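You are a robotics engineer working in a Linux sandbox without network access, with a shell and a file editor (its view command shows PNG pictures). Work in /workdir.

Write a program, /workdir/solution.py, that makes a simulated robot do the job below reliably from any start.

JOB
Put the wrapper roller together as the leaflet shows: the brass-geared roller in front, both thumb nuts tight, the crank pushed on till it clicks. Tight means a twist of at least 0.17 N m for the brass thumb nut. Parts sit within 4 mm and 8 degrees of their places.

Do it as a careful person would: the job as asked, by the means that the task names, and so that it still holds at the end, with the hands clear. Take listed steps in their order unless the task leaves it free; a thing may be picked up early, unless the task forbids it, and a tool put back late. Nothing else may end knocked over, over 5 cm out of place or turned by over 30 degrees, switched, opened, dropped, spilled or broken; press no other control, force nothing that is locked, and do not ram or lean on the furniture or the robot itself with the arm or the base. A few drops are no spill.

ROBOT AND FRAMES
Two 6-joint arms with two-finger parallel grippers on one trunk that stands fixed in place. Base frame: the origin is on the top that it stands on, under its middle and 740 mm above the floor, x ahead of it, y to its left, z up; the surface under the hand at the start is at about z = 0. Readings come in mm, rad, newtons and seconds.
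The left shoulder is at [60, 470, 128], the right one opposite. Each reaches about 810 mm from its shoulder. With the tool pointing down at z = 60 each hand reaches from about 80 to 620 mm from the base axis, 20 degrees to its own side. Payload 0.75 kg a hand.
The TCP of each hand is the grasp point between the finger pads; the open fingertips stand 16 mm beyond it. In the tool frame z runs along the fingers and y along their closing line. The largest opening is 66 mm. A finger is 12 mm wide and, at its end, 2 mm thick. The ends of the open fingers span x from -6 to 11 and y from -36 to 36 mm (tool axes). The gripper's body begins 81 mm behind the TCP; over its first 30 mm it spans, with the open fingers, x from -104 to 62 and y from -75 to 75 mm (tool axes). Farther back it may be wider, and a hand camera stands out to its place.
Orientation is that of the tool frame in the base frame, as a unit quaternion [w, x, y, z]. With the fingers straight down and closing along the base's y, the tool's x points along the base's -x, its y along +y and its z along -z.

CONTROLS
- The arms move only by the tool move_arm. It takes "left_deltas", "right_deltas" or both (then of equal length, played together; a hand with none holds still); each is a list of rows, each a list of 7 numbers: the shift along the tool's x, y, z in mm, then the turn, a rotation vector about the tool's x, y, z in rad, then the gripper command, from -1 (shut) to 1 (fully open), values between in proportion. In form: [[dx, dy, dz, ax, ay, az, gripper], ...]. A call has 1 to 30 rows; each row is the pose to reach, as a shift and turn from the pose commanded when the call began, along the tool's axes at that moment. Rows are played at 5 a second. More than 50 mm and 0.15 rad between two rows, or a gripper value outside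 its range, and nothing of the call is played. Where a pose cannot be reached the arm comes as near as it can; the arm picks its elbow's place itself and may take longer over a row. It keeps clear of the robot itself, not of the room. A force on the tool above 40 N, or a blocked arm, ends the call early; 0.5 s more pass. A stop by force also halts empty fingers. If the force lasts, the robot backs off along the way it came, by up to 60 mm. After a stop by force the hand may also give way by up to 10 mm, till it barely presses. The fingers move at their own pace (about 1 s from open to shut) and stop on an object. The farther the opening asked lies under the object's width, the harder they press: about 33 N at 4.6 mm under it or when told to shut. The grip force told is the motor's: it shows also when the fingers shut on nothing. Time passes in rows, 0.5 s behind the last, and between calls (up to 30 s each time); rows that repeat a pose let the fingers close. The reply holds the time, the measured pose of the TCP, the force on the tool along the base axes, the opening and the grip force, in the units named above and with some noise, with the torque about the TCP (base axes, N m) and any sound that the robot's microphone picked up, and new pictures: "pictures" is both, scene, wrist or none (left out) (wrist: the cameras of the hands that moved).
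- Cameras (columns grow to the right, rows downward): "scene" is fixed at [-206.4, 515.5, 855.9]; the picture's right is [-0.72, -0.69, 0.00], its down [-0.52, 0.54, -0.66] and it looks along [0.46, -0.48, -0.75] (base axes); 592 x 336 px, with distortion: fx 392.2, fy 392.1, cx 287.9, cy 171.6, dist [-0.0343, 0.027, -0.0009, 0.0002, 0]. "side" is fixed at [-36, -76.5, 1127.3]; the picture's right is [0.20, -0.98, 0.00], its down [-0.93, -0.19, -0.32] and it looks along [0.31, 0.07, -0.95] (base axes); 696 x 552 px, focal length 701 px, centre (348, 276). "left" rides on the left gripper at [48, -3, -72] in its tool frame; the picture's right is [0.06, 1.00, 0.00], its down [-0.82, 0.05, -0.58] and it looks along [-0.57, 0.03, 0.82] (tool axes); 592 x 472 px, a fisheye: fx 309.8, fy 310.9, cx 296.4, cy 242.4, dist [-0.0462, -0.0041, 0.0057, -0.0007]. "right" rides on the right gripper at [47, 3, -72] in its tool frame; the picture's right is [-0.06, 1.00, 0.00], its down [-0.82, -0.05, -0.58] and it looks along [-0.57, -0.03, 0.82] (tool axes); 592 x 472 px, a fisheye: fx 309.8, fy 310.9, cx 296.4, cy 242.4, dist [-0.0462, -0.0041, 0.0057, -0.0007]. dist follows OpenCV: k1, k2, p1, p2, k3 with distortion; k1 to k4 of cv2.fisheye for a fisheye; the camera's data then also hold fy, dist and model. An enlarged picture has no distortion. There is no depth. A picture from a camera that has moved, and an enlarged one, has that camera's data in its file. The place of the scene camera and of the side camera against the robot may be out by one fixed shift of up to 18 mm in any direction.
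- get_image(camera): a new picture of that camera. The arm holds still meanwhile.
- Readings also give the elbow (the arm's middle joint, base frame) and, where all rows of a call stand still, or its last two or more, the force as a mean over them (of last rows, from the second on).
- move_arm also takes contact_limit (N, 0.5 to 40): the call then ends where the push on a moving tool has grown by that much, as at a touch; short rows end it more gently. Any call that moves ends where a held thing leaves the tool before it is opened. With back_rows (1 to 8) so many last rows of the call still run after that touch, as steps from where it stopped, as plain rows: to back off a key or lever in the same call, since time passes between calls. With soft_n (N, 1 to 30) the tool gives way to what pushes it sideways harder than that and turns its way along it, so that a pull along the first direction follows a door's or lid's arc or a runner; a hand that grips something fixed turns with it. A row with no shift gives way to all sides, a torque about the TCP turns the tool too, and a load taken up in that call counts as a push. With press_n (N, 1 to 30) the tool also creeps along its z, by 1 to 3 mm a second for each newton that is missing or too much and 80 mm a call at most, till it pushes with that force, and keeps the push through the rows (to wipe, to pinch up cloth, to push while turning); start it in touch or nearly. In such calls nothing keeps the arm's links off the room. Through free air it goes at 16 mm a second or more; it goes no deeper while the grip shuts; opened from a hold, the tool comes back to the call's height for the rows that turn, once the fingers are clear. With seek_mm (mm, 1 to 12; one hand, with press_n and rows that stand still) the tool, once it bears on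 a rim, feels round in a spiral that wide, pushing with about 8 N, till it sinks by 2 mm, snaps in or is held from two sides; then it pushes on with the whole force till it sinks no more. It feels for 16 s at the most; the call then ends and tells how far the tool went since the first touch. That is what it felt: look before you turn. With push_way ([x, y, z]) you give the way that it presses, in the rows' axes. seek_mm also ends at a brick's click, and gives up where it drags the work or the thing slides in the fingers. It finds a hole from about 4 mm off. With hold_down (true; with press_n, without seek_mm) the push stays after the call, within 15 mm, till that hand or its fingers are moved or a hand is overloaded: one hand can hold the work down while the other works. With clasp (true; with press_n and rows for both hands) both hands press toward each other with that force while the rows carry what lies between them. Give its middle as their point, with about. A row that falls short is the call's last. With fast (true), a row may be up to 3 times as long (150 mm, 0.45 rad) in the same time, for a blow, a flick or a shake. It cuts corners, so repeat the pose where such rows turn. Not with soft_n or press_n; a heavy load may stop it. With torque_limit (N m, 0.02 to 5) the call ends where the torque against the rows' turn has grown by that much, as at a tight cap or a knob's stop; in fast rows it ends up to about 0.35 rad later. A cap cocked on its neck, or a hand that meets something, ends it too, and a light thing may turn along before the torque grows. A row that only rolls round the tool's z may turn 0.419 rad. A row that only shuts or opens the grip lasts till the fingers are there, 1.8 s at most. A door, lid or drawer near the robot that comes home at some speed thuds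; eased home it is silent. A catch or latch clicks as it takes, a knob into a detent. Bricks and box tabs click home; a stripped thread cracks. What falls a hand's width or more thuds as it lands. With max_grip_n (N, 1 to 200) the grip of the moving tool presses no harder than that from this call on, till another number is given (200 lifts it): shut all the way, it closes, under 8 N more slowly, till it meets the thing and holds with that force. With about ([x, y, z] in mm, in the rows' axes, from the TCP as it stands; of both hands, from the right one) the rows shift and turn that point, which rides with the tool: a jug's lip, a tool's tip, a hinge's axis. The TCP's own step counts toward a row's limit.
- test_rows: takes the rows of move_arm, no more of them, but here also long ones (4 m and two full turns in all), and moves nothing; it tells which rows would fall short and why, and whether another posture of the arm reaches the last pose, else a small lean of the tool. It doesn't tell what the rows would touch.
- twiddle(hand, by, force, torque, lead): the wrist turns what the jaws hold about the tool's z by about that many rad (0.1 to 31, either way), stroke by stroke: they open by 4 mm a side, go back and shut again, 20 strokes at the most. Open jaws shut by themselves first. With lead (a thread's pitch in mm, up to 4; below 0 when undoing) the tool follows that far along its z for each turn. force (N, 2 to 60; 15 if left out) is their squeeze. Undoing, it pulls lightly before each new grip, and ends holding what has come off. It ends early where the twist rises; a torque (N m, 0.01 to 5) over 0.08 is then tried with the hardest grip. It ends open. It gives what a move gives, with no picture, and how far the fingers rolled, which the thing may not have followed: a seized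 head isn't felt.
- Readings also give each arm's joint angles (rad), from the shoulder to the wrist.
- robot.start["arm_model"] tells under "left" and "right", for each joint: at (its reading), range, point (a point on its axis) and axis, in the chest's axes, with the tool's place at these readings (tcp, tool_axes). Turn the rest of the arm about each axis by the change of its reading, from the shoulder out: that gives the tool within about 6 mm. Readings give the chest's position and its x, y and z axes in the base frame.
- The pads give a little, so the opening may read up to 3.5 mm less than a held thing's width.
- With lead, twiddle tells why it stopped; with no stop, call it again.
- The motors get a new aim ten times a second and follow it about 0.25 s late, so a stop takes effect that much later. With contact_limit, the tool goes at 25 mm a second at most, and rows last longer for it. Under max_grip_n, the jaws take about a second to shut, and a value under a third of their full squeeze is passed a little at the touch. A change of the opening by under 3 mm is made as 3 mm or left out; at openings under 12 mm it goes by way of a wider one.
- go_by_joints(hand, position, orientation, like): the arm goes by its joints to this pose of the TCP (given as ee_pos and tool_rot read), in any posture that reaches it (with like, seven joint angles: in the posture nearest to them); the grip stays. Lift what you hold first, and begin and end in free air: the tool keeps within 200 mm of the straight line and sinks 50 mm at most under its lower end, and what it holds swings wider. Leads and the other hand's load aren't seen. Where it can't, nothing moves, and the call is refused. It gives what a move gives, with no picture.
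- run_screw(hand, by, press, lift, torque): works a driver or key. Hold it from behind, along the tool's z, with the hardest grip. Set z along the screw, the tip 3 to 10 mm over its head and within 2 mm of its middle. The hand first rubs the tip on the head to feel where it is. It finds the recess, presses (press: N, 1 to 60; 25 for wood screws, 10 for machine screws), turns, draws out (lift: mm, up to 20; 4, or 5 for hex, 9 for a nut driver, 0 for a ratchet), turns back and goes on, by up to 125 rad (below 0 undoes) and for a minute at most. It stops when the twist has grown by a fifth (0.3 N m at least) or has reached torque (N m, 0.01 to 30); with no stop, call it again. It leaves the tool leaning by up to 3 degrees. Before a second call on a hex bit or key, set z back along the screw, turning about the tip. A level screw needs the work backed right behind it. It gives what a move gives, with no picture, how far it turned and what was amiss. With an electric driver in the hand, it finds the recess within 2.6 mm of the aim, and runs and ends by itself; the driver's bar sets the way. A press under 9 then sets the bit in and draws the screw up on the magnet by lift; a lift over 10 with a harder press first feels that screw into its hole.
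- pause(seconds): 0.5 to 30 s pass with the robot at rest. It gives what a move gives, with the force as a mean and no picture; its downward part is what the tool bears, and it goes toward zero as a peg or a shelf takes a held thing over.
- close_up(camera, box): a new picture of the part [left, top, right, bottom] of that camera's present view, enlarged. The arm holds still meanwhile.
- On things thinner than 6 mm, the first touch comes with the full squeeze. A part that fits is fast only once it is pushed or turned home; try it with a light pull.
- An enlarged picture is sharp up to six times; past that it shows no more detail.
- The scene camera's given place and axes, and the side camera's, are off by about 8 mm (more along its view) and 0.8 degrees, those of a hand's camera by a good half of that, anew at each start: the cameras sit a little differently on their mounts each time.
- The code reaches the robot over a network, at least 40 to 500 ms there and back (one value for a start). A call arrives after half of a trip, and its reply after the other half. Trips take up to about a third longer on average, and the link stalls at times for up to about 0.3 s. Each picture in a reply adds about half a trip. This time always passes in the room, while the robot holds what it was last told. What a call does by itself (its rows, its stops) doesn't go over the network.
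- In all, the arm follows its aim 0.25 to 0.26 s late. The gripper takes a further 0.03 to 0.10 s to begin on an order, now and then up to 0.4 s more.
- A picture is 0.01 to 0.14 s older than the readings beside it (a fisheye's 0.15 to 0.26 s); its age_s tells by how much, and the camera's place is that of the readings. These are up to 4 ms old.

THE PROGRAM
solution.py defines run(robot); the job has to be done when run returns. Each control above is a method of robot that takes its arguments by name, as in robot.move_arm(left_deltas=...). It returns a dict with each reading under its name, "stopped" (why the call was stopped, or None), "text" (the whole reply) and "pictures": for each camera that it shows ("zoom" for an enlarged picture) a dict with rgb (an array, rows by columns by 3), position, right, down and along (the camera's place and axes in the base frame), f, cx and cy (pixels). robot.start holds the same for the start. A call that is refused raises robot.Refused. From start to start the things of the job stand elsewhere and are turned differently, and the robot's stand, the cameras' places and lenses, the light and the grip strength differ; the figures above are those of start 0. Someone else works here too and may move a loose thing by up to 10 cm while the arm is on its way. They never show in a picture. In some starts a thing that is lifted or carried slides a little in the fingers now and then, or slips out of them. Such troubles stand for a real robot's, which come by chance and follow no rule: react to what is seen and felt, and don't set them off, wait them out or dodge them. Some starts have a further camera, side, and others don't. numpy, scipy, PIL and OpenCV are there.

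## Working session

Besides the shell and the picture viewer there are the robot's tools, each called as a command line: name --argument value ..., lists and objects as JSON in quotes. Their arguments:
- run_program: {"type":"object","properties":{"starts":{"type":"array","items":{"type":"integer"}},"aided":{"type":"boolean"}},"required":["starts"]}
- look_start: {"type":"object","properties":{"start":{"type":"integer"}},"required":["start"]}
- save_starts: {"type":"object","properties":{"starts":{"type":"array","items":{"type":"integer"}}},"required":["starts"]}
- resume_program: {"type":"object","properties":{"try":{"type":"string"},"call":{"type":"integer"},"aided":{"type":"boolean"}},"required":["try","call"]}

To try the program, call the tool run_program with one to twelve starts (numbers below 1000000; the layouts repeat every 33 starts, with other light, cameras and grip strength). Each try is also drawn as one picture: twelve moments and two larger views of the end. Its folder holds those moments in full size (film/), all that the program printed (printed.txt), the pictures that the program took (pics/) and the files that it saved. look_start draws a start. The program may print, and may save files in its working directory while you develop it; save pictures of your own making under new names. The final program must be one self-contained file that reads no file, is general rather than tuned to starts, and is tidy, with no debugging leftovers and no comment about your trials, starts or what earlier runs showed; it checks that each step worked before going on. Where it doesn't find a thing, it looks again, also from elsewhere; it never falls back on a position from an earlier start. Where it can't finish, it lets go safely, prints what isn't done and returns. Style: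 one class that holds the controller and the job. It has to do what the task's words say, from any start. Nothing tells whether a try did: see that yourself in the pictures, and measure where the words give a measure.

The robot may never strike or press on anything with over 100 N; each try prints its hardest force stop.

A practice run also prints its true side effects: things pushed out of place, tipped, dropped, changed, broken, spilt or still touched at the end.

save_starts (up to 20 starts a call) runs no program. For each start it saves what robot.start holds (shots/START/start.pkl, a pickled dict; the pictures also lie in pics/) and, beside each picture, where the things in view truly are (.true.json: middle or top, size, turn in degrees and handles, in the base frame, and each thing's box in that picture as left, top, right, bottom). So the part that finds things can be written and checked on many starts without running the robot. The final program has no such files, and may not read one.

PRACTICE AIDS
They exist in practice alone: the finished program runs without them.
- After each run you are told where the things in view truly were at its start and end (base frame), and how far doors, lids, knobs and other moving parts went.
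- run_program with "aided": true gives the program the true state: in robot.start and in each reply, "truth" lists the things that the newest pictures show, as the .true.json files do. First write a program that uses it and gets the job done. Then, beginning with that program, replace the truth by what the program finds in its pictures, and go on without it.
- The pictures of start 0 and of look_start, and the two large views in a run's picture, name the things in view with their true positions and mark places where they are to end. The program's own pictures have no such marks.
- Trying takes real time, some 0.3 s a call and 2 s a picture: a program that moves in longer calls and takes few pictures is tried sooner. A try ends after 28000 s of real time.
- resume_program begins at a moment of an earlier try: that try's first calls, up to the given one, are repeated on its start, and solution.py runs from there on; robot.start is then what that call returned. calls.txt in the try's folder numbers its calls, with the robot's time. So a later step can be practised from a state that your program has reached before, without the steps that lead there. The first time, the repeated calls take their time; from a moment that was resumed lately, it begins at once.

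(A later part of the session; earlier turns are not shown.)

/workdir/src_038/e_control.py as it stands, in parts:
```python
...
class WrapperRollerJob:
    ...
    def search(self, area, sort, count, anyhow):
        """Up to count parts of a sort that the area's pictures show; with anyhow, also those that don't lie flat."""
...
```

```bash
cd /workdir && cp -r src src_038 && W=170 tools/lg 038_start9 40 130 | grep -v "study\|roll\|frame \[" | head -90
```

```text
  41   89   lookout 22 2.66
  48  101   align 14.74 0.97
  52  106   align 0.85 1.10
  53  107     step 106.75 [-0.17 0.07 -0.29] [0.03 -0.44 0.14] [-5.10 9.70 -2.00]
  54  108     step 98.75 [-6.63 -2.33 0.74] [0.08 -0.33 0.37] [-6.50 10.70 -1.80]
  55  109     step 90.75 [-13.09 -2.85 1.62] [0.21 1.29 0.89] [-9.10 9.60 -0.70]
  56  110     step 90.75 [-12.86 -2.89 1.65] [0.39 2.75 1.65] [-0.30 -10.90 -0.30]
  57  111     step 90.75 [-12.52 -2.05 2.48] [0.49 2.66 2.10] [-5.30 3.10 -4.30]
  58  113     step 90.75 [-12.76 -4.03 2.21] [0.64 2.54 2.78] [-8.30 11.50 -0.20]
  59  114     step 90.75 [-12.97 -4.16 2.04] [0.64 2.54 2.76] [0.50 -10.90 -1.00]
  59  114 TROUBLE the left hand was pushed aside
  61  117 DELIVER pan left 0.70 to [412.7 -0.3 20.7 0.0 0.0 179.7] 3 16
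  62  118   lookout 23 2.65
  69  127   align 2.58 1.28
  70  128     step 106.74 [-0.70 -0.80 -0.01] [-0.02 -0.53 -0.09] [-5.10 10.40 -2.00]
  71  130     step 98.74 [-7.36 -1.52 0.38] [-0.00 -0.04 0.00] [-4.90 5.20 -0.60]
  72  131     step 90.74 [-13.80 -1.74 1.00] [0.15 1.15 0.67] [-8.50 9.70 -0.70]
  73  132     step 90.74 [-13.42 -1.53 1.09] [0.41 2.73 1.76] [0.10 -10.20 -0.80]
  74  133     step 90.74 [-12.71 -1.18 2.60] [0.57 2.59 2.50] [-5.90 4.40 -3.30]
  75  134     step 90.74 [-12.92 -2.57 2.54] [0.73 2.47 3.19] [-9.00 12.00 -0.60]
  76  136     step 90.74 [-13.15 -3.18 1.63] [0.74 2.45 3.25] [0.10 -9.90 -0.50]
  77  137     step 90.74 [-12.22 -1.19 2.19] [0.69 2.50 3.02] [-1.50 -5.60 -3.20]
  77  137 TROUBLE the pan was held up on its way
  79  140 DELIVER pan left 0.67 to [412.9 -0.3 20.7 0.0 0.0 179.8] 3 16
  80  141   lookout 22 2.65
  85  147   align 1.90 1.24
  86  148     step 106.75 [-0.59 0.29 -1.32] [-0.08 0.13 -0.34] [-3.70 9.60 -1.40]
  87  149     step 98.75 [-6.89 -1.82 -0.64] [0.07 0.06 0.33] [-7.50 10.00 -1.80]
  88  150     step 90.75 [-13.43 -2.14 0.28] [0.32 1.47 1.42] [-9.90 12.00 -0.20]
  89  152     step 90.75 [-13.15 -1.92 0.73] [0.62 2.55 2.75] [-0.10 -10.00 -1.30]
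  90  153     step 90.75 [-12.88 -2.01 1.43] [0.77 2.43 3.39] [-6.30 5.00 -4.80]
  91  154     step 90.75 [-12.95 -4.81 1.43] [0.77 2.43 3.39] [-8.10 13.10 -1.10]
  92  156     step 90.75 [-12.98 -4.89 1.14] [0.77 2.43 3.39] [1.30 -12.00 -1.10]
  92  156 TROUBLE the left hand was pushed aside
  94  159 DELIVER pan left 0.69 to [412.9 -0.5 20.7 0.0 0.0 179.8] 3 16
  95  160   lookout 23 2.65
 101  167   align 2.55 0.77
 102  168     step 106.75 [0.74 1.52 -0.55] [0.06 0.18 0.28] [-4.10 9.50 -2.30]
 103  169     step 98.75 [0.28 0.49 -1.01] [0.11 -0.49 0.50] [-5.10 10.60 -1.70]
 104  170     step 90.75 [0.67 0.07 0.43] [0.22 -0.69 1.02] [-5.40 10.50 -1.80]
 105  172     step 82.75 [1.09 0.08 -0.38] [0.18 -0.69 0.82] [-6.30 10.50 -2.00]
 106  173     step 74.75 [1.24 0.26 -0.40] [0.18 -0.69 0.82] [-5.60 10.80 -2.80]
 107  174     step 66.75 [1.48 -0.23 -0.31] [0.18 -0.69 0.82] [-7.20 10.80 -2.10]
 108  175     step 58.75 [1.52 -0.06 -0.20] [0.18 -0.69 0.82] [-5.80 11.80 -2.10]
 109  176     step 50.75 [1.04 -0.02 -0.11] [0.18 -0.69 0.82] [-6.10 11.00 -1.20]
 110  177     step 42.75 [0.40 -0.21 -0.42] [0.18 -0.69 0.82] [-7.00 11.80 -2.30]
 111  178     step 34.75 [0.62 0.38 0.22] [0.24 -0.52 1.08] [-7.20 11.90 -2.30]
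 112  179     step 26.75 [-0.19 0.56 -0.10] [0.24 -0.52 1.08] [-6.90 11.30 -2.40]
 113  180     step 18.75 [1.13 0.09 -0.58] [0.27 -0.66 1.23] [-7.70 12.00 -2.80]
 114  181     step 10.75 [-0.56 -0.19 -0.31] [0.33 -0.60 1.47] [-7.90 12.00 -2.40]
 115  182     step 2.75 [-0.44 -0.12 0.31] [0.39 -0.51 1.75] [-7.00 12.00 -2.80]
 116  184     step 0.01 [-0.35 -0.09 -0.44] [0.39 -0.51 1.75] [-7.70 10.40 -2.20]
 123  193   align 1.63 1.29
 124  194     step 6.99 [0.14 -0.52 5.11] [-0.31 0.23 -0.00] [2.80 -4.60 -0.10]
 125  195     step 1.99 [0.06 0.13 1.70] [-0.39 0.53 -0.00] [0.50 -0.80 1.30]
 126  196     step -1.20 [-0.16 0.46 1.72] [-0.39 0.53 -0.00] [0.20 1.30 1.90]
```

```bash
cd /workdir && W=200 tools/lg 038_start4 55 128 | grep -v "study\|roll" | head -70
```

```text
  55  101     step 98.74 [1.24 0.52 0.13] [-0.05 -0.03 -0.20] [-4.70 9.30 -1.70]
  56  102     step 90.74 [0.39 0.21 -0.93] [-0.10 -0.26 -0.43] [-3.60 8.30 -2.50]
  57  102     step 82.74 [1.71 0.31 0.82] [-0.01 -0.33 -0.04] [-4.00 10.20 -1.70]
  58  103     step 74.74 [1.71 0.10 0.31] [-0.14 -0.47 -0.63] [-5.80 9.70 -2.20]
  59  104     step 66.74 [0.91 0.20 -0.57] [-0.22 -0.50 -0.97] [-5.80 9.40 -2.00]
  60  105     step 58.74 [0.27 -0.75 -1.42] [-0.17 -0.58 -0.79] [-3.60 6.20 -0.40]
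  61  106     step 50.74 [0.45 0.68 0.30] [-0.03 -0.17 -0.16] [-5.90 10.00 -2.00]
  62  107     step 42.74 [0.71 -0.28 -0.97] [-0.09 -0.46 -0.41] [-6.50 9.40 -1.70]
  63  108     step 34.74 [0.73 0.25 -1.27] [-0.02 -0.30 -0.07] [-5.90 9.60 -1.30]
  64  109     step 26.74 [1.43 1.54 -0.41] [0.09 -0.42 0.40] [-6.00 10.20 -1.80]
  65  109     step 18.74 [0.88 -0.32 -0.88] [0.09 -1.16 0.40] [-7.20 10.70 -1.80]
  66  110     step 10.74 [1.13 -0.33 -1.04] [0.15 -0.95 0.68] [-7.80 10.50 -3.00]
  67  111     step 2.74 [0.85 -0.78 -0.76] [0.23 -0.75 1.04] [-8.10 10.50 -2.30]
  68  112     step 1.24 [0.47 -0.18 -0.40] [0.29 -0.30 1.29] [-6.60 10.10 -1.60]
  71  113   hold [0.2 0.3 -0.5 -0.4 0.4 0.1] 2.10 at [0.2 -0.2 46.1 0.7 0.7 179.9] T[0, 0, 45] yaw -90 tilt 0 frame [415.0, 14.0] -90
  73  117   align 1.29 0.81
  74  118     step 6.98 [1.00 -1.90 1.43] [-0.11 -0.18 0.00] [0.50 -1.00 2.30]
  75  119     step 1.98 [0.49 -1.42 3.43] [-0.63 0.84 -0.00] [6.80 -12.40 0.90]
  76  120     step -2.92 [0.36 -1.17 8.09] [-0.91 1.66 -0.00] [4.20 -9.10 7.80]
  77  120     step -2.92 [0.22 -1.13 8.16] [-1.16 2.44 -0.01] [4.20 -6.90 0.10]
  78  122     step -2.92 [0.16 -1.00 8.09] [-1.33 3.23 -0.01] [-5.90 7.10 3.90]
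  79  123     step -2.92 [-0.24 -0.35 8.47] [-0.95 3.64 -0.01] [7.80 -11.60 2.60]
  80  124     step -2.92 [-0.97 0.63 8.27] [-1.21 3.39 -0.01] [6.40 -11.00 3.50]
  81  124     step -2.92 [-1.16 1.05 8.17] [-1.13 3.50 -0.01] [-5.10 7.20 4.90]
  81  124   short 5.25 T[-1, 1, 31] yaw -90 tilt 1 frame [415.0, 14.0] -90
  81  124 TROUBLE the pan did not go in
  84  131 DELIVER pan left 0.38 to [411.4 1.0 20.7 -0.0 -0.0 -179.8] 3 16
  85  132   lookout 25 2.64
  89  134   hold [-0.7 -0.4 7.8 0.2 0.6 -0.6] 2.10 at [-112.5 3.1 63.1 0.6 -0.4 -179.6] T[-111, 2, 63] yaw -90 tilt 0 frame [415.0, 14.0] -90
  92  139   align 8.03 0.98
  95  140   hold [0.5 0.1 -0.4 -0.1 -0.0 0.4] 2.10 at [-113.0 -1.2 69.5 -0.1 0.2 179.5] T[-111, -1, 70] yaw -90 tilt 1 frame [415.0, 14.0] -90
  97  144   align 1.73 1.24
  98  145     step 106.75 [1.09 0.30 0.40] [0.00 -0.58 0.01] [-4.10 9.40 -2.30]
  99  146     step 98.75 [0.85 0.12 -0.09] [-0.05 -0.82 -0.23] [-6.20 8.40 -2.20]
 100  146     step 90.75 [2.16 0.02 0.34] [-0.05 -0.82 -0.23] [-4.90 9.60 -1.90]
 101  147     step 82.75 [1.70 -0.14 -0.03] [-0.12 -0.95 -0.54] [-5.40 9.60 -2.20]
 102  148     step 74.75 [1.75 -0.27 -0.75] [-0.12 -0.95 -0.54] [-5.60 9.80 -2.50]
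 103  149     step 66.75 [3.26 -0.44 -0.47] [-0.05 -0.90 -0.25] [-5.60 9.80 -2.50]
 104  150     step 58.75 [3.04 -0.60 0.35] [-0.05 -0.90 -0.25] [-6.40 9.40 -2.70]
 105  151     step 50.75 [2.41 -0.56 -0.48] [-0.13 -0.70 -0.59] [-6.20 11.30 -2.20]
 106  152     step 42.75 [2.13 -0.12 -0.56] [-0.10 -0.53 -0.45] [-7.10 10.80 -3.20]
 107  152     step 34.75 [1.44 0.40 -0.11] [-0.10 -0.53 -0.45] [-5.90 10.80 -1.90]
 108  153     step 26.75 [1.85 0.32 -1.27] [-0.13 -0.83 -0.62] [-6.80 10.90 -1.40]
 109  154     step 18.75 [1.70 0.65 -1.61] [-0.05 -1.13 -0.26] [-6.90 10.90 -1.70]
 110  155     step 10.75 [2.47 0.69 -0.79] [0.08 -1.58 0.34] [-7.10 11.50 -2.00]
 111  156     step 3.10 [2.26 0.22 -1.11] [0.11 -2.09 0.46] [-7.90 11.20 -1.70]
 114  157   hold [0.2 0.4 -0.9 -0.6 0.8 -0.0] 2.10 at [-0.0 -0.0 45.9 -1.4 -1.3 -179.4] T[0, 1, 45] yaw -89 tilt 1 frame [415.0, 14.0] -90
 119  165   align 1.60 0.97
 120  166     step 6.96 [0.41 -0.28 2.73] [0.03 -0.37 0.00] [0.50 -1.80 1.40]
 121  167     step 1.96 [-0.04 -0.09 5.33] [-0.25 -0.10 0.00] [2.30 -3.40 0.50]
 122  168     step -3.04 [-0.03 -1.41 4.21] [-0.25 -0.10 0.00] [0.60 -0.20 1.20]
 123  169     step -4.54 [-0.39 -0.52 5.83] [-0.27 0.75 -0.00] [2.60 -4.10 -0.90]
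 124  170     step -6.04 [-0.22 -0.91 5.05] [-0.09 1.12 -0.01] [6.50 -11.60 4.10]
 124  170   short -1.01 T[0, 0, 32] yaw -90 tilt 1 frame [415.0, 14.0] -90
 127  173   nudge [4.80 -1.36 3.98] T[1, -1, 31] yaw -90 tilt 0 frame [415.0, 14.0] -90
 128  174   nudge [-4.81 -0.47 3.61] T[-1, -1, 31] yaw -90 tilt 0 frame [415.0, 14.0] -90
```

```bash
cd /workdir && awk '$1>=20 && $1<=124' runs/038_start9/log.txt | grep -E "hold|study|PLAN" | cut -c1-200; for s in 4 5 11; do grep -E "hold" runs/038_start$s/log.txt | head -2 | cut -c1-200; done; grep -n "PAN\b\|PAN =" src/b_parts.py; grep -n "FEELING" src/*.py | head -3
```

```text
  29   48   study l7 [3.0 -2.1 -1.6 1.1 -0.7 0.1] r20 [3.5 -2.7 -3.6 -4.5 1.8 2.7] f:0.98/305 b:0.86/288
  29   48   study l10 [-2.9 1.4 -0.3 0.4 0.0 0.1] f:0.73/86 b:0.80/166
  29   48   study r23 [2.6 0.6 1.6 0.3 0.2 0.2] f:0.52/58 b:0.82/172
  29   48   study l13 [-2.0 -0.6 1.0 -0.1 0.2 0.0] f:0.91/78 b:0.96/125
  29   48   study r26 [-1.5 -1.8 2.0 -0.0 0.1 0.0] f:0.92/41 b:0.84/182
  29   48   study l16 [0.1 0.5 1.1 -0.1 -0.0 0.0] f:0.93/110 b:0.74/119
  29   48   study r29 [-0.4 1.3 0.9 -0.1 -0.0 0.0] f:0.84/109 b:0.66/118
  29   48   study l7 [-0.3 -0.2 -0.2 0.0 0.0 -0.0] f:0.97/161 b:0.80/140
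  29   48   study r20 [-0.0 -0.1 0.0 -0.0 -0.0 0.0] f:0.96/144 b:0.90/149
  29   48   study l10 [-0.3 0.0 0.0 0.0 0.0 -0.0] f:0.74/86 b:0.80/166
  29   48   study r23 [0.1 -0.2 0.1 -0.0 -0.0 -0.0] f:0.52/58 b:0.82/172
  29   48   study l13 [-0.5 0.2 0.3 0.0 0.1 0.0] f:0.91/78 b:0.96/125
  29   48   study r26 [-0.1 -0.3 0.5 -0.1 -0.0 -0.0] f:0.92/41 b:0.84/182
  29   48   study l16 [0.2 0.0 0.3 -0.0 -0.0 0.0] f:0.93/110 b:0.74/120
  29   48   study r29 [-0.1 0.2 0.1 -0.0 -0.0 0.0] f:0.80/109 b:0.66/118
  29   48 PLAN pan [272.8 328.9 8.1 -0.4 -0.6 124.9] left 0.43 open 26 to [412.9 -0.8 20.7 0.0 0.0 179.6] 3 16
  33   71   study l33 [-0.0 0.5 -0.3 -0.1 0.0 -0.0] f:0.00/0 b:0.87/50
  33   71   study l33 [-0.0 0.5 -0.3 -0.1 0.0 -0.0] f:0.00/0 b:0.87/50 pan:0.96/104
  46   97   study l45 [1.3 0.8 0.3 -0.3 0.1 0.1] r46 [-0.3 -0.9 1.8 1.1 -0.2 0.5] f:0.87/123 b:0.94/155
  46   97   study l45 [1.1 0.9 0.3 -0.2 0.1 0.1] r46 [-0.3 -0.9 2.1 1.1 -0.2 0.5] f:0.87/123 b:0.94/155 pan:0.91/148
  46   97   hold [-1.7 0.2 -0.2 -0.2 0.0 -1.0] 2.30 at [-110.5 3.1 55.2 -1.2 1.2 -178.7] T[-110, 2, 55] yaw 90 tilt 1 frame [415.0, 14.0] -90
  51  103   study l50 [0.0 -0.0 0.0 -0.0 0.0 -0.1] r51 [0.0 0.2 0.1 0.0 -0.0 0.0] f:0.89/159 b:0.95/164
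  51  103   study l50 [0.1 0.0 0.1 0.0 0.1 -0.1] r51 [0.1 0.2 0.2 0.0 -0.0 0.0] f:0.89/159 b:0.95/164 pan:0.95/142
  51  103   hold [0.1 0.1 0.0 0.0 0.3 -0.0] 2.30 at [-111.6 0.3 69.6 -0.2 -0.5 -179.9] T[-111, -1, 70] yaw 89 tilt 1 frame [415.0, 14.0] -90
  66  121   study l65 [0.0 0.0 -0.2 -0.1 -0.0 0.0] r66 [0.1 0.1 -0.0 -0.0 0.0 0.0] f:0.94/165 b:0.94/167
  66  121   study l65 [0.1 0.1 -0.2 -0.0 0.0 0.0] r66 [0.1 0.0 0.1 -0.0 0.0 0.0] f:0.94/164 b:0.94/167 pan:0.93/149
  66  121   hold [0.0 0.0 0.2 0.1 0.0 0.0] 2.30 at [-109.6 -0.3 69.7 -0.4 -0.6 179.8] T[-109, -2, 70] yaw 89 tilt 0 frame [415.0, 14.0] -90
  84  144   study l83 [0.1 0.1 0.0 -0.1 0.0 -0.0] r84 [0.1 0.1 -0.0 0.0 -0.0 0.0] f:0.93/161 b:0.93/166
  84  144   study l83 [0.1 0.1 0.1 -0.1 0.0 -0.0] r84 [0.1 0.1 0.0 -0.0 -0.0 0.0] f:0.93/161 b:0.93/166 pan:0.96/149
  84  144   hold [-0.2 -0.0 -0.0 -0.1 -0.0 -0.0] 2.30 at [-110.2 0.2 69.8 -0.1 -0.2 179.8] T[-109, -2, 70] yaw 89 tilt 0 frame [415.0, 14.0] -90
  99  162   study l98 [0.1 0.0 -0.1 -0.0 0.0 0.0] r99 [0.0 0.1 -0.1 0.0 0.0 0.0] f:0.94/169 b:0.93/170
  99  162   study l98 [0.1 0.1 0.0 -0.0 0.0 0.0] r99 [0.0 0.1 -0.0 -0.0 0.0 0.0] f:0.94/169 b:0.93/170 pan:0.95/148
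  99  162   hold [0.0 0.1 0.1 0.0 0.1 -0.0] 2.30 at [-110.1 -1.0 72.2 -0.5 0.7 179.7] T[-109, -3, 72] yaw 89 tilt 1 frame [415.0, 14.0] -90
 119  185   study l118 [-0.1 -0.5 -0.3 0.0 0.1 -0.1] r119 [-0.1 -0.1 0.1 0.0 -0.0 -0.0] f:0.92/198 b:0.94/164
 119  185   study l118 [-0.1 -0.5 -0.3 0.0 0.1 -0.1] r119 [-0.1 -0.1 0.1 0.0 -0.0 -0.0] f:0.93/198 b:0.94/164 pan:0.97/123
 119  185   hold [1.1 0.4 -0.6 -1.1 0.5 0.8] 2.30 at [0.1 -1.8 44.8 1.9 0.1 179.3] T[1, -1, 44] yaw 89 tilt 0 frame [415.0, 14.0] -90
  45   89   hold [-2.0 0.1 1.2 0.0 0.9 -0.4] 2.10 at [-116.8 2.7 59.6 0.6 0.0 179.9] T[-116, 2, 60] yaw -90 tilt 1 frame [415.0, 14.0] -90
  52   97   hold [0.4 0.2 -0.3 -0.1 0.3 0.5] 2.10 at [-110.9 -2.0 70.5 -0.3 0.1 179.8] T[-110, -1, 71] yaw -90 tilt 0 frame [415.0, 14.0] -90
  45   84   hold [0.9 0.3 -1.1 -0.1 0.0 0.2] 2.10 at [-113.9 -2.7 61.6 0.5 -1.5 179.6] T[-113, -2, 62] yaw -90 tilt 1 frame [415.0, 14.0] -90
  52   92   hold [-0.0 -0.1 -0.4 -0.2 -0.2 -0.0] 2.10 at [-112.1 1.1 69.9 -0.3 0.8 -179.9] T[-111, 2, 70] yaw -90 tilt 1 frame [415.0, 14.0] -90
  45  101   hold [-0.9 -1.0 3.8 -0.3 1.1 -0.0] 2.10 at [-114.0 0.5 53.5 1.2 0.4 179.5] T[-114, -3, 54] yaw 89 tilt 1 frame [415.0, 14.0] -90
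  52  111   hold [3.1 -0.0 -0.3 -0.2 0.3 0.1] 2.10 at [-112.2 -2.8 70.0 0.6 0.3 179.7] T[-112, -3, 70] yaw 90 tilt 1 frame [415.0, 14.0] -90
186:PAN, BAR, BLOCK, NUT, GUARD, HOPPER, CRANK = (make() for make in (pan_kind, bar_kind, block_kind, nut_kind, guard_kind,
190:LEAFLET_ORDER = (PAN, BAR, IDLER, DRIVE, BLOCK, NUT, GUARD, HOPPER, CRANK)
191:SEARCH_ORDER = (HOPPER, BLOCK, DRIVE, IDLER, NUT, CRANK, PAN, GUARD, BAR)
src/e_control.py:11:FEELING = np.array([(0, 0), (1.3, 0), (0, 1.3), (-1.3, 0), (0, -1.3)])
src/g_handle.py:171:        sideways, feeling = along_z(tool[:3, 3], way)[:3, :2], list(FEELING)
```

```bash
cd /workdir && cat src/b_parts.py
```

```text
# ---------------------------------------------------------------- the frame, the board and the hand (mm)

BOARD_TOP, FRAME_FLOOR, CHEEK_TOP, STUD_TOP = 8.0, 20.0, 123.0, 146.0
STUD_Y, THREAD, ROLLER_X, ROLLER_Z, BAR_X, HUB_LENGTH = 90.0, 5.9, 15.6, 98.0, 38.1, 27.0
FINGER_TIP, PAD_X, WIDEST = 16.0, 3.5, 66.0
BOTH = (1, -1)


def frame_solids():
    solids = [box((-65, 65), (-110, 138), (10, FRAME_FLOOR)), box((-49, 49), (129, 134.3), (FRAME_FLOOR, 35.7))]
    for s in BOTH:
        ys = (s * 78.1, s * 102.1)
        solids.append(prism([(-60, FRAME_FLOOR), (60, FRAME_FLOOR), (52.1, 90), (-52.1, 90)], ys))
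        for a, b in ((-52.1, -42.7), (-33.5, -21.1), (-10.2, 10.2), (21.1, 33.5), (42.7, 52.1)):
            solids.append(prism([(a, 90), (b, 90), (b, CHEEK_TOP - 3.3), (b - 1.8, CHEEK_TOP), (a + 1.8, CHEEK_TOP),
                                 (a, CHEEK_TOP - 3.3)], ys))
        solids += [box((t * 10.2, t * 21.1), ys, (90, 93)) for t in BOTH]
        solids.append(box((s * 52, s * 56.5), (-50, 50), (FRAME_FLOOR, 24.5)))
        solids.append(box((s * 43.2, s * 47.8), (102.1, 130), (FRAME_FLOOR, 32.3)))
    return solids


def holder_solids():
    """The pairs of low posts on the board that keep bars and rollers."""
    rows = [(x, -290, 70, 5, 22) for x in (55, 100)] + [(x, 285, 50, 16, 18) for x in (5, 75)]
    return [box((x + s * near, x + s * (near + 6)), (y + t * apart - 6, y + t * apart + 6), (BOARD_TOP, top))
            for x, y, apart, near, top in rows for s in BOTH for t in BOTH]


def finger_solids(side):
    """The tapering end of a finger, then the rest of it."""
    neck = box((-19.5, 19), (5.05, 24.8), (-36,))
    solids = [np.vstack([box((-1.4, 8.6), (0.05, 1.8), (FINGER_TIP,)), neck]),
              barrel(1, [(5, 13), (27.5, 13)], (16, 0, -47), 12),
              np.vstack([neck, box((-28, 20), (6.5, 28.5), (-60,)), box((-20, 20), (7.5, 28.5), (-80,))])]
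    return [solid * (1, side, 1) for solid in solids]


def finger_place(side, gap):
    return pose((0, side * gap / 2, 0))


FRAME = shape(frame_solids(), colour='red')
STUDS = shape([barrel(2, [(CHEEK_TOP, 3), (STUD_TOP, 3)], (0, s * STUD_Y, 0), 20) for s in BOTH])
BOARD = shape([box((-185, 125), (-420, 420), (0, BOARD_TOP))], colour='green', pitch=3)
HOLDERS = shape(holder_solids(), pitch=4)
LEAFLET = shape([prism([(123, 0), (330, 0), (240, 270), (205, 270)], (-230, 290))], pitch=15)
FINGER_ENDS = {side: shape(finger_solids(side)[:1], colour='dark', pitch=0.7) for side in BOTH}
FINGER_ROOTS = {side: shape(finger_solids(side)[1:], pitch=4) for side in BOTH}
RAIL = shape([box((-20, 20), (-75, 75), (-108, -79))], pitch=8)
PALM = shape([*RAIL.solids, box((40, 64), (-25, 25), (-95, -70)),
              box((0, 62), (-25, 25), (-115, -85)), prism([(0, -146), (-106, -146), (-106, -82), (-85, -84), (-55, -90), (0, -90)], (-24, 24)),
              box((-35, 35), (-35, 35), (-225, -100))], pitch=8)


def hand_bodies(tool, gap):
    fingers = [(forms[side], tool @ finger_place(side, gap)) for forms in (FINGER_ENDS, FINGER_ROOTS) for side in BOTH]
    return fingers + [(PALM, tool)]


# ---------------------------------------------------------------- the parts, each in the axes it has when assembled

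INTERIM = 5  # from this cost on, a hold only serves to lay a part down anew
HALF_TURNS = [pose(axes=turn(axis * np.pi)) for axis in (0 * Z, Z, X, Y)]


def grasps(point, closing, toward, depth, width, leans, cost=0.0):
    """Tool poses on a part: the fingertips go depth beyond point, leaning by so many degrees about the closing line."""
    found = []
    for lean, side in itertools.product(leans, BOTH):
        z, y = turn(unit(closing) * lean * DEG) @ unit(toward), side * unit(closing)
        x = np.cross(y, z)
        tip = point + unit(toward) * (depth - 5 * abs(np.sin(lean * DEG)))
        found.append(SimpleNamespace(tool=pose(tip - FINGER_TIP * z - PAD_X * x, np.c_[x, y, z]), width=width,
                                     cost=cost + abs(lean) / 40))
    return found


def fan(most, stride=15):
    return np.arange(-most, most + 1, stride)


def turns_about(axis, degrees):
    return [pose(axes=turn(axis * angle * DEG)) for angle in degrees]


def kind(name, form, holds, seats, alike, tumbles, route, slack, **particulars):
    """A sort of part.

    alike are the turns that leave it as it was, tumbles are those by which it may come to rest, on its feet.
    It comes to a seat by way of the offsets in route, within slack mm of them, turned by one of turns and then by
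    poise, and may be let go up to drop mm short of it; swing is the cost of a radian of that turn. spin is the axis of
    a round one, tints are the colours of its solids, twins the turns after which it looks the same from above."""
    holds = [SimpleNamespace(tool=flip @ hold.tool, width=hold.width, cost=hold.cost) for hold in holds for flip in alike]
    rests = [pose(axes=turn(np.asarray(tumble) * DEG)) for tumble in tumbles]
    usual = dict(feet=form.probes, turns=alike, poise=pose(), drop=0, swing=0, spin=None,
                 tints=[form.colour] * len(form.solids), twins=[pose()])
    return SimpleNamespace(name=name, form=form, bulk=shape([form.corners], pitch=3), holds=holds, alike=alike,
                           rests=[moved(rest, -Z * lowest(form, rest)) for rest in rests], seats=[pose(seat) for seat in seats],
                           route=np.array(route, float), slack=slack, **{**usual, **particulars})


def pan_kind():
    form = shape([np.vstack([rounded(49.5, 75.5, 7, 19.3), rounded(48.5, 74.5, 7, 0)])])
    holds = [hold for y in (0, 15, -15, 30, -30) for hold in grasps((49, y, 20), X, -Z, 14, 2, fan(30, 10), abs(y) / 30)]
    return kind('pan', form, holds, [(0, 0, FRAME_FLOOR + 0.7)], HALF_TURNS[:2], [0 * X], [(-112, 0, 40), 15 * Z], 1.3, drop=6,
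                tints=['pale'])


def bar_kind():
    form = shape([box((-4, 4), (-102, 102), (-15, 15))], colour='pale')
    holds = [hold for y in (0, 20, -20, 40, -40) for hold in grasps((0, y, 15), X, -Z, 19, 8, fan(45), abs(y) / 60)]
    holds += [hold for y in (0, 25, -25, 55, -55, 90, -90) for hold in grasps((4, y, 0), Z, -X, 6.5, 30, fan(30), 1 + abs(y) / 40)]
    return kind('bar', form, holds, [(BAR_X, -1.2, 105), (-BAR_X, -1.2, 105)], HALF_TURNS, [0 * X, 90 * Y], [40 * Z], 1.0,
                drop=15)


def roller_kind(name, end, x, gear_colour):
    form = shape([barrel(1, [(-75.5, 14), (-74.5, 15), (74.5, 15), (75.5, 14)]), barrel(1, [(end, 5), (-75.5, 5)], sides=24),
                  barrel(1, [(75.5, 5), (106, 5)], sides=24), barrel(1, [(106, 16), (115, 16)])])
    holds = [hold for y in (5, 20, -10) for hold in grasps((0, y, 0), X, -Z, 5.5, 30, fan(40, 10), abs(y - 5) / 30)]
    return kind(name, form, holds, [(x, 0, ROLLER_Z)], HALF_TURNS[:1], [0 * X], [40 * Z], 1.2, drop=27,
                turns=turns_about(Y, fan(30)), spin=Y, tints=['pale', None, None, gear_colour],
                feet=barrel(1, [(-75, 16.7), (75, 16.7)]))


def block_kind():
    legs = [prism([(s * 10.9, 19.2), (s * 20.5, 19.2), (s * 20.5, 1.5), (s * 18.5, 0), (s * 12.9, 0), (s * 10.9, 1.5)],
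                  (-10, 10)) for s in BOTH]
    form = shape([box((-46, 46), (-10, 10), (19.2, 29))] + legs, [(ring(2, 29, 3.7, sides=16), Z)], 'blue')
    holds = [hold for x in (0, 15, -15) for hold in grasps((x, 0, 29), Y, -Z, 9, 20, fan(30), abs(x) / 60)]
    holds += [hold for x in (34, -34) for hold in grasps((x, 10, 24.1), Z, -Y, 13, 10, fan(45), 1)]
    holds += [hold for lean in (40, 50) for hold in grasps((0, 0, 9), X, turn(X * lean * DEG) @ Z, 4, 41, [0], INTERIM)]
    return kind('block', form, holds, [(0, s * STUD_Y, CHEEK_TOP - 18.6) for s in BOTH], HALF_TURNS[:2],
                [0 * X, 90 * X, 180 * X], [31 * Z], 0.7, drop=12)


def nut_kind():
    form = shape([barrel(2, [(5, 11.6), (18, 11.6)]), barrel(2, [(0, 7.6), (5, 7.6)])],
                 [(ring(2, 18, 3.1, sides=16), Z)], pitch=1)
    holds = [SimpleNamespace(tool=pose(11 * Z, turn(X * np.pi) @ turn(Y * lean * DEG)) @ pose(-9 * Z), width=23, cost=abs(lean) / 8)
             for lean in (0, 4, -4, 8, -8, 13, -13)]
    holds += [hold for lean in (40, 50, 90, 130, 140)
              for hold in grasps((0, 0, 11.5), Y, turn(Y * lean * DEG) @ -Z, 4.5, 23, [0], 3 if lean < 60 else INTERIM)]
    return kind('nut', form, holds, [(0, s * STUD_Y, CHEEK_TOP + 10.2 + THREAD) for s in BOTH],
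                turns_about(Z, range(0, 360, 30)), [0 * X, 90 * X, 180 * X], [14 * Z], 0.6, drop=3, spin=Z,
                tints=['yellow', 'yellow'])


def guard_kind():
    form = shape([box((-42, 42), (10, 12), (0, 100)), box((-40, 40), (-12, 10), (98, 100))]
                 + [box((s * 40, s * 42), (-12, 10), (0, 100)) for s in BOTH], colour='pale')
    holds = [hold for x in (38, -38) for hold in grasps((x, 0, 100), Y, -Z, 10, 24, fan(45))]
    holds += [hold for s in BOTH for hold in grasps((s * 41, -12, 50), X, Y, 16, 2, fan(60), 2)]
    return kind('guard', form, holds, [(0, 115.5, FRAME_FLOOR)], HALF_TURNS[:1], [0 * X, -90 * X, 90 * X, 90 * Y, -90 * Y],
                [(0, 18, 40), (0, 0.3, 23)], 0.9, drop=12, poise=pose(axes=turn(-3.5 * DEG * X)), twins=HALF_TURNS[:2])


def hopper_kind():
    solids = []
    for s in BOTH:
        solids += [box((-47, 47), (s * 73.3, s * 76.5), (8.6, 44)), box((s * 44, s * 47), (-73, 73), (0, 10)),
                   prism([(s * 14.3, 8.6), (s * 17.8, 8.6), (s * 47, 42.4), (s * 43.2, 42.4)], (-73.3, 73.3))]
    slope = unit((29, 0, 33.8))
    holds = [hold for y in (0, 20, -20)
             for hold in grasps((45.1, y, 42.4), np.cross(slope, Y), -slope, 20, 3, fan(45), abs(y) / 40)]
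    return kind('hopper', shape(solids, colour='yellow'), holds, [(0, 0, 111.4)], HALF_TURNS[:2], [0 * X],
                [48 * Z, 18 * Z], 1.2)


def crank_kind():
    form = shape([barrel(1, [(-HUB_LENGTH, 11), (0, 11)]), box((-6.5, 6.5), (-26.7, -22.5), (-61.5, -8)),
                  barrel(1, [(-85, 9), (-84, 10), (-27.7, 10), (-26.7, 9)], (0, 0, -57))])
    lever = [(shape(form.solids[1:2], pitch=0.7), pose())]
    holds = [hold for s in BOTH for y in (-6, -7.5) for hold in grasps((0, y, 0), Z, s * X, 6.5, 22, (15 * s, 20 * s, 25 * s))
             if clearance(hand_bodies(hold.tool, 30), lever) > 1]
    holds += [hold for lean in (40, -40, 50, -50, 60, -60)
              for hold in grasps((0, -62, -57), Z, turn(Z * lean * DEG) @ Y, 4, 20, [0], INTERIM)]
    holds += grasps((0, -85, -57), X, Y, 25, 20, fan(24, 24), INTERIM)
    return kind('crank', form, holds, [(-ROLLER_X, -104, ROLLER_Z)], HALF_TURNS[:1], [-90 * Y, 90 * Y, -66 * X], [-26 * Y], 0.7,
                turns=turns_about(Y, fan(90)), swing=2, spin=Y, tints=['pale', None, 'grey'])


PAN, BAR, BLOCK, NUT, GUARD, HOPPER, CRANK = (make() for make in (pan_kind, bar_kind, block_kind, nut_kind, guard_kind,
                                                                  hopper_kind, crank_kind))
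IDLER, DRIVE = roller_kind('idler', -101.5, ROLLER_X, 'grey'), roller_kind('drive roller', -123.5, -ROLLER_X, 'yellow')
STAND = kind('frame', FRAME, [], [], HALF_TURNS[:1], [0 * X], [], 0)
LEAFLET_ORDER = (PAN, BAR, IDLER, DRIVE, BLOCK, NUT, GUARD, HOPPER, CRANK)
SEARCH_ORDER = (HOPPER, BLOCK, DRIVE, IDLER, NUT, CRANK, PAN, GUARD, BAR)
```

```bash
cd /workdir && cat > /tmp/feel.py <<'E'
import glob,re
for d in sorted(glob.glob('runs/036_*')+glob.glob('runs/038_*')):
    L=open(d+'/log.txt').read().split('\n'); part=None; seq=[]
    def flush(end):
        rem=[s[0] for s in seq]
        rep=sum(a==b for a,b in zip(rem,rem[1:]))
        if rep: print(d[5:],part,'feels',rep,'|',' '.join('%.0f'%r for r in rem),'|',end[10:60])
    for l in L:
        m=re.search(r' step (-?[\d.]+) \[',l)
        if m: seq.append((float(m.group(1)),l)); continue
        if seq: flush(l); seq=[]
        m=re.search(r'(DELIVER|PLAN) (\w+)',l)
        if m: part=m.group(1)[0]+' '+m.group(2)
E
python3 /tmp/feel.py | cut -c1-170
```

```text
036_start1 D pan feels 2 | 92 84 76 76 76 68 60 52 44 36 28 20 12 4 -1 |   study l73 [-0.0 -0.4 0.8 -0.1 0.0 0.1] r74 [0.2 
036_start11 D pan feels 1 | 92 84 76 68 60 52 52 44 36 28 20 12 4 0 |   study l68 [0.2 0.1 0.5 0.0 0.0 0.1] r69 [0.2 -0.
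036_start12 D crank feels 5 | 22 17 12 7 7 7 7 2 2 2 |   short 14.01 T[6, -161, 78] yaw 0 tilt 89 frame [
036_start15 D pan feels 2 | 92 84 76 76 76 68 60 52 44 36 28 20 12 4 0 -2 -3 |   study l75 [-0.0 -0.2 0.9 0.1 0.2 0.2] r76 [0.2 0
036_start5 D pan feels 2 | 92 84 76 76 68 68 60 52 44 36 28 20 12 4 -1 -3 |   study l69 [2.0 0.6 -0.6 0.2 0.1 -0.1] r70 [0.2 -
036_start9 D pan feels 2 | 92 84 76 76 76 68 60 52 44 36 28 20 12 4 -2 -3 -5 -6 |   study l88 [2.7 -0.9 -0.5 -0.1 0.1 0.0] r89 [0.1 
038_start4 D pan feels 5 | 7 2 -3 -3 -3 -3 -3 -3 |   short 5.25 T[-1, 1, 31] yaw -90 tilt 1 frame [41
038_start4 D nut feels 2 | 10 5 -0 -5 -5 -5 |   short 3.86 T[0, 90, 151] yaw 58 tilt 4 T[0, -90,
038_start4 D guard feels 5 | 12 7 2 2 2 2 2 2 -3 -6 |   short 3.81 T[0, 119, 79] yaw -90 tilt 4 frame [4
038_start9 D pan feels 4 | 107 99 91 91 91 91 91 | TROUBLE the left hand was pushed aside
038_start9 D pan feels 5 | 107 99 91 91 91 91 91 91 | TROUBLE the pan was held up on its way
038_start9 D pan feels 4 | 107 99 91 91 91 91 91 | TROUBLE the left hand was pushed aside
```

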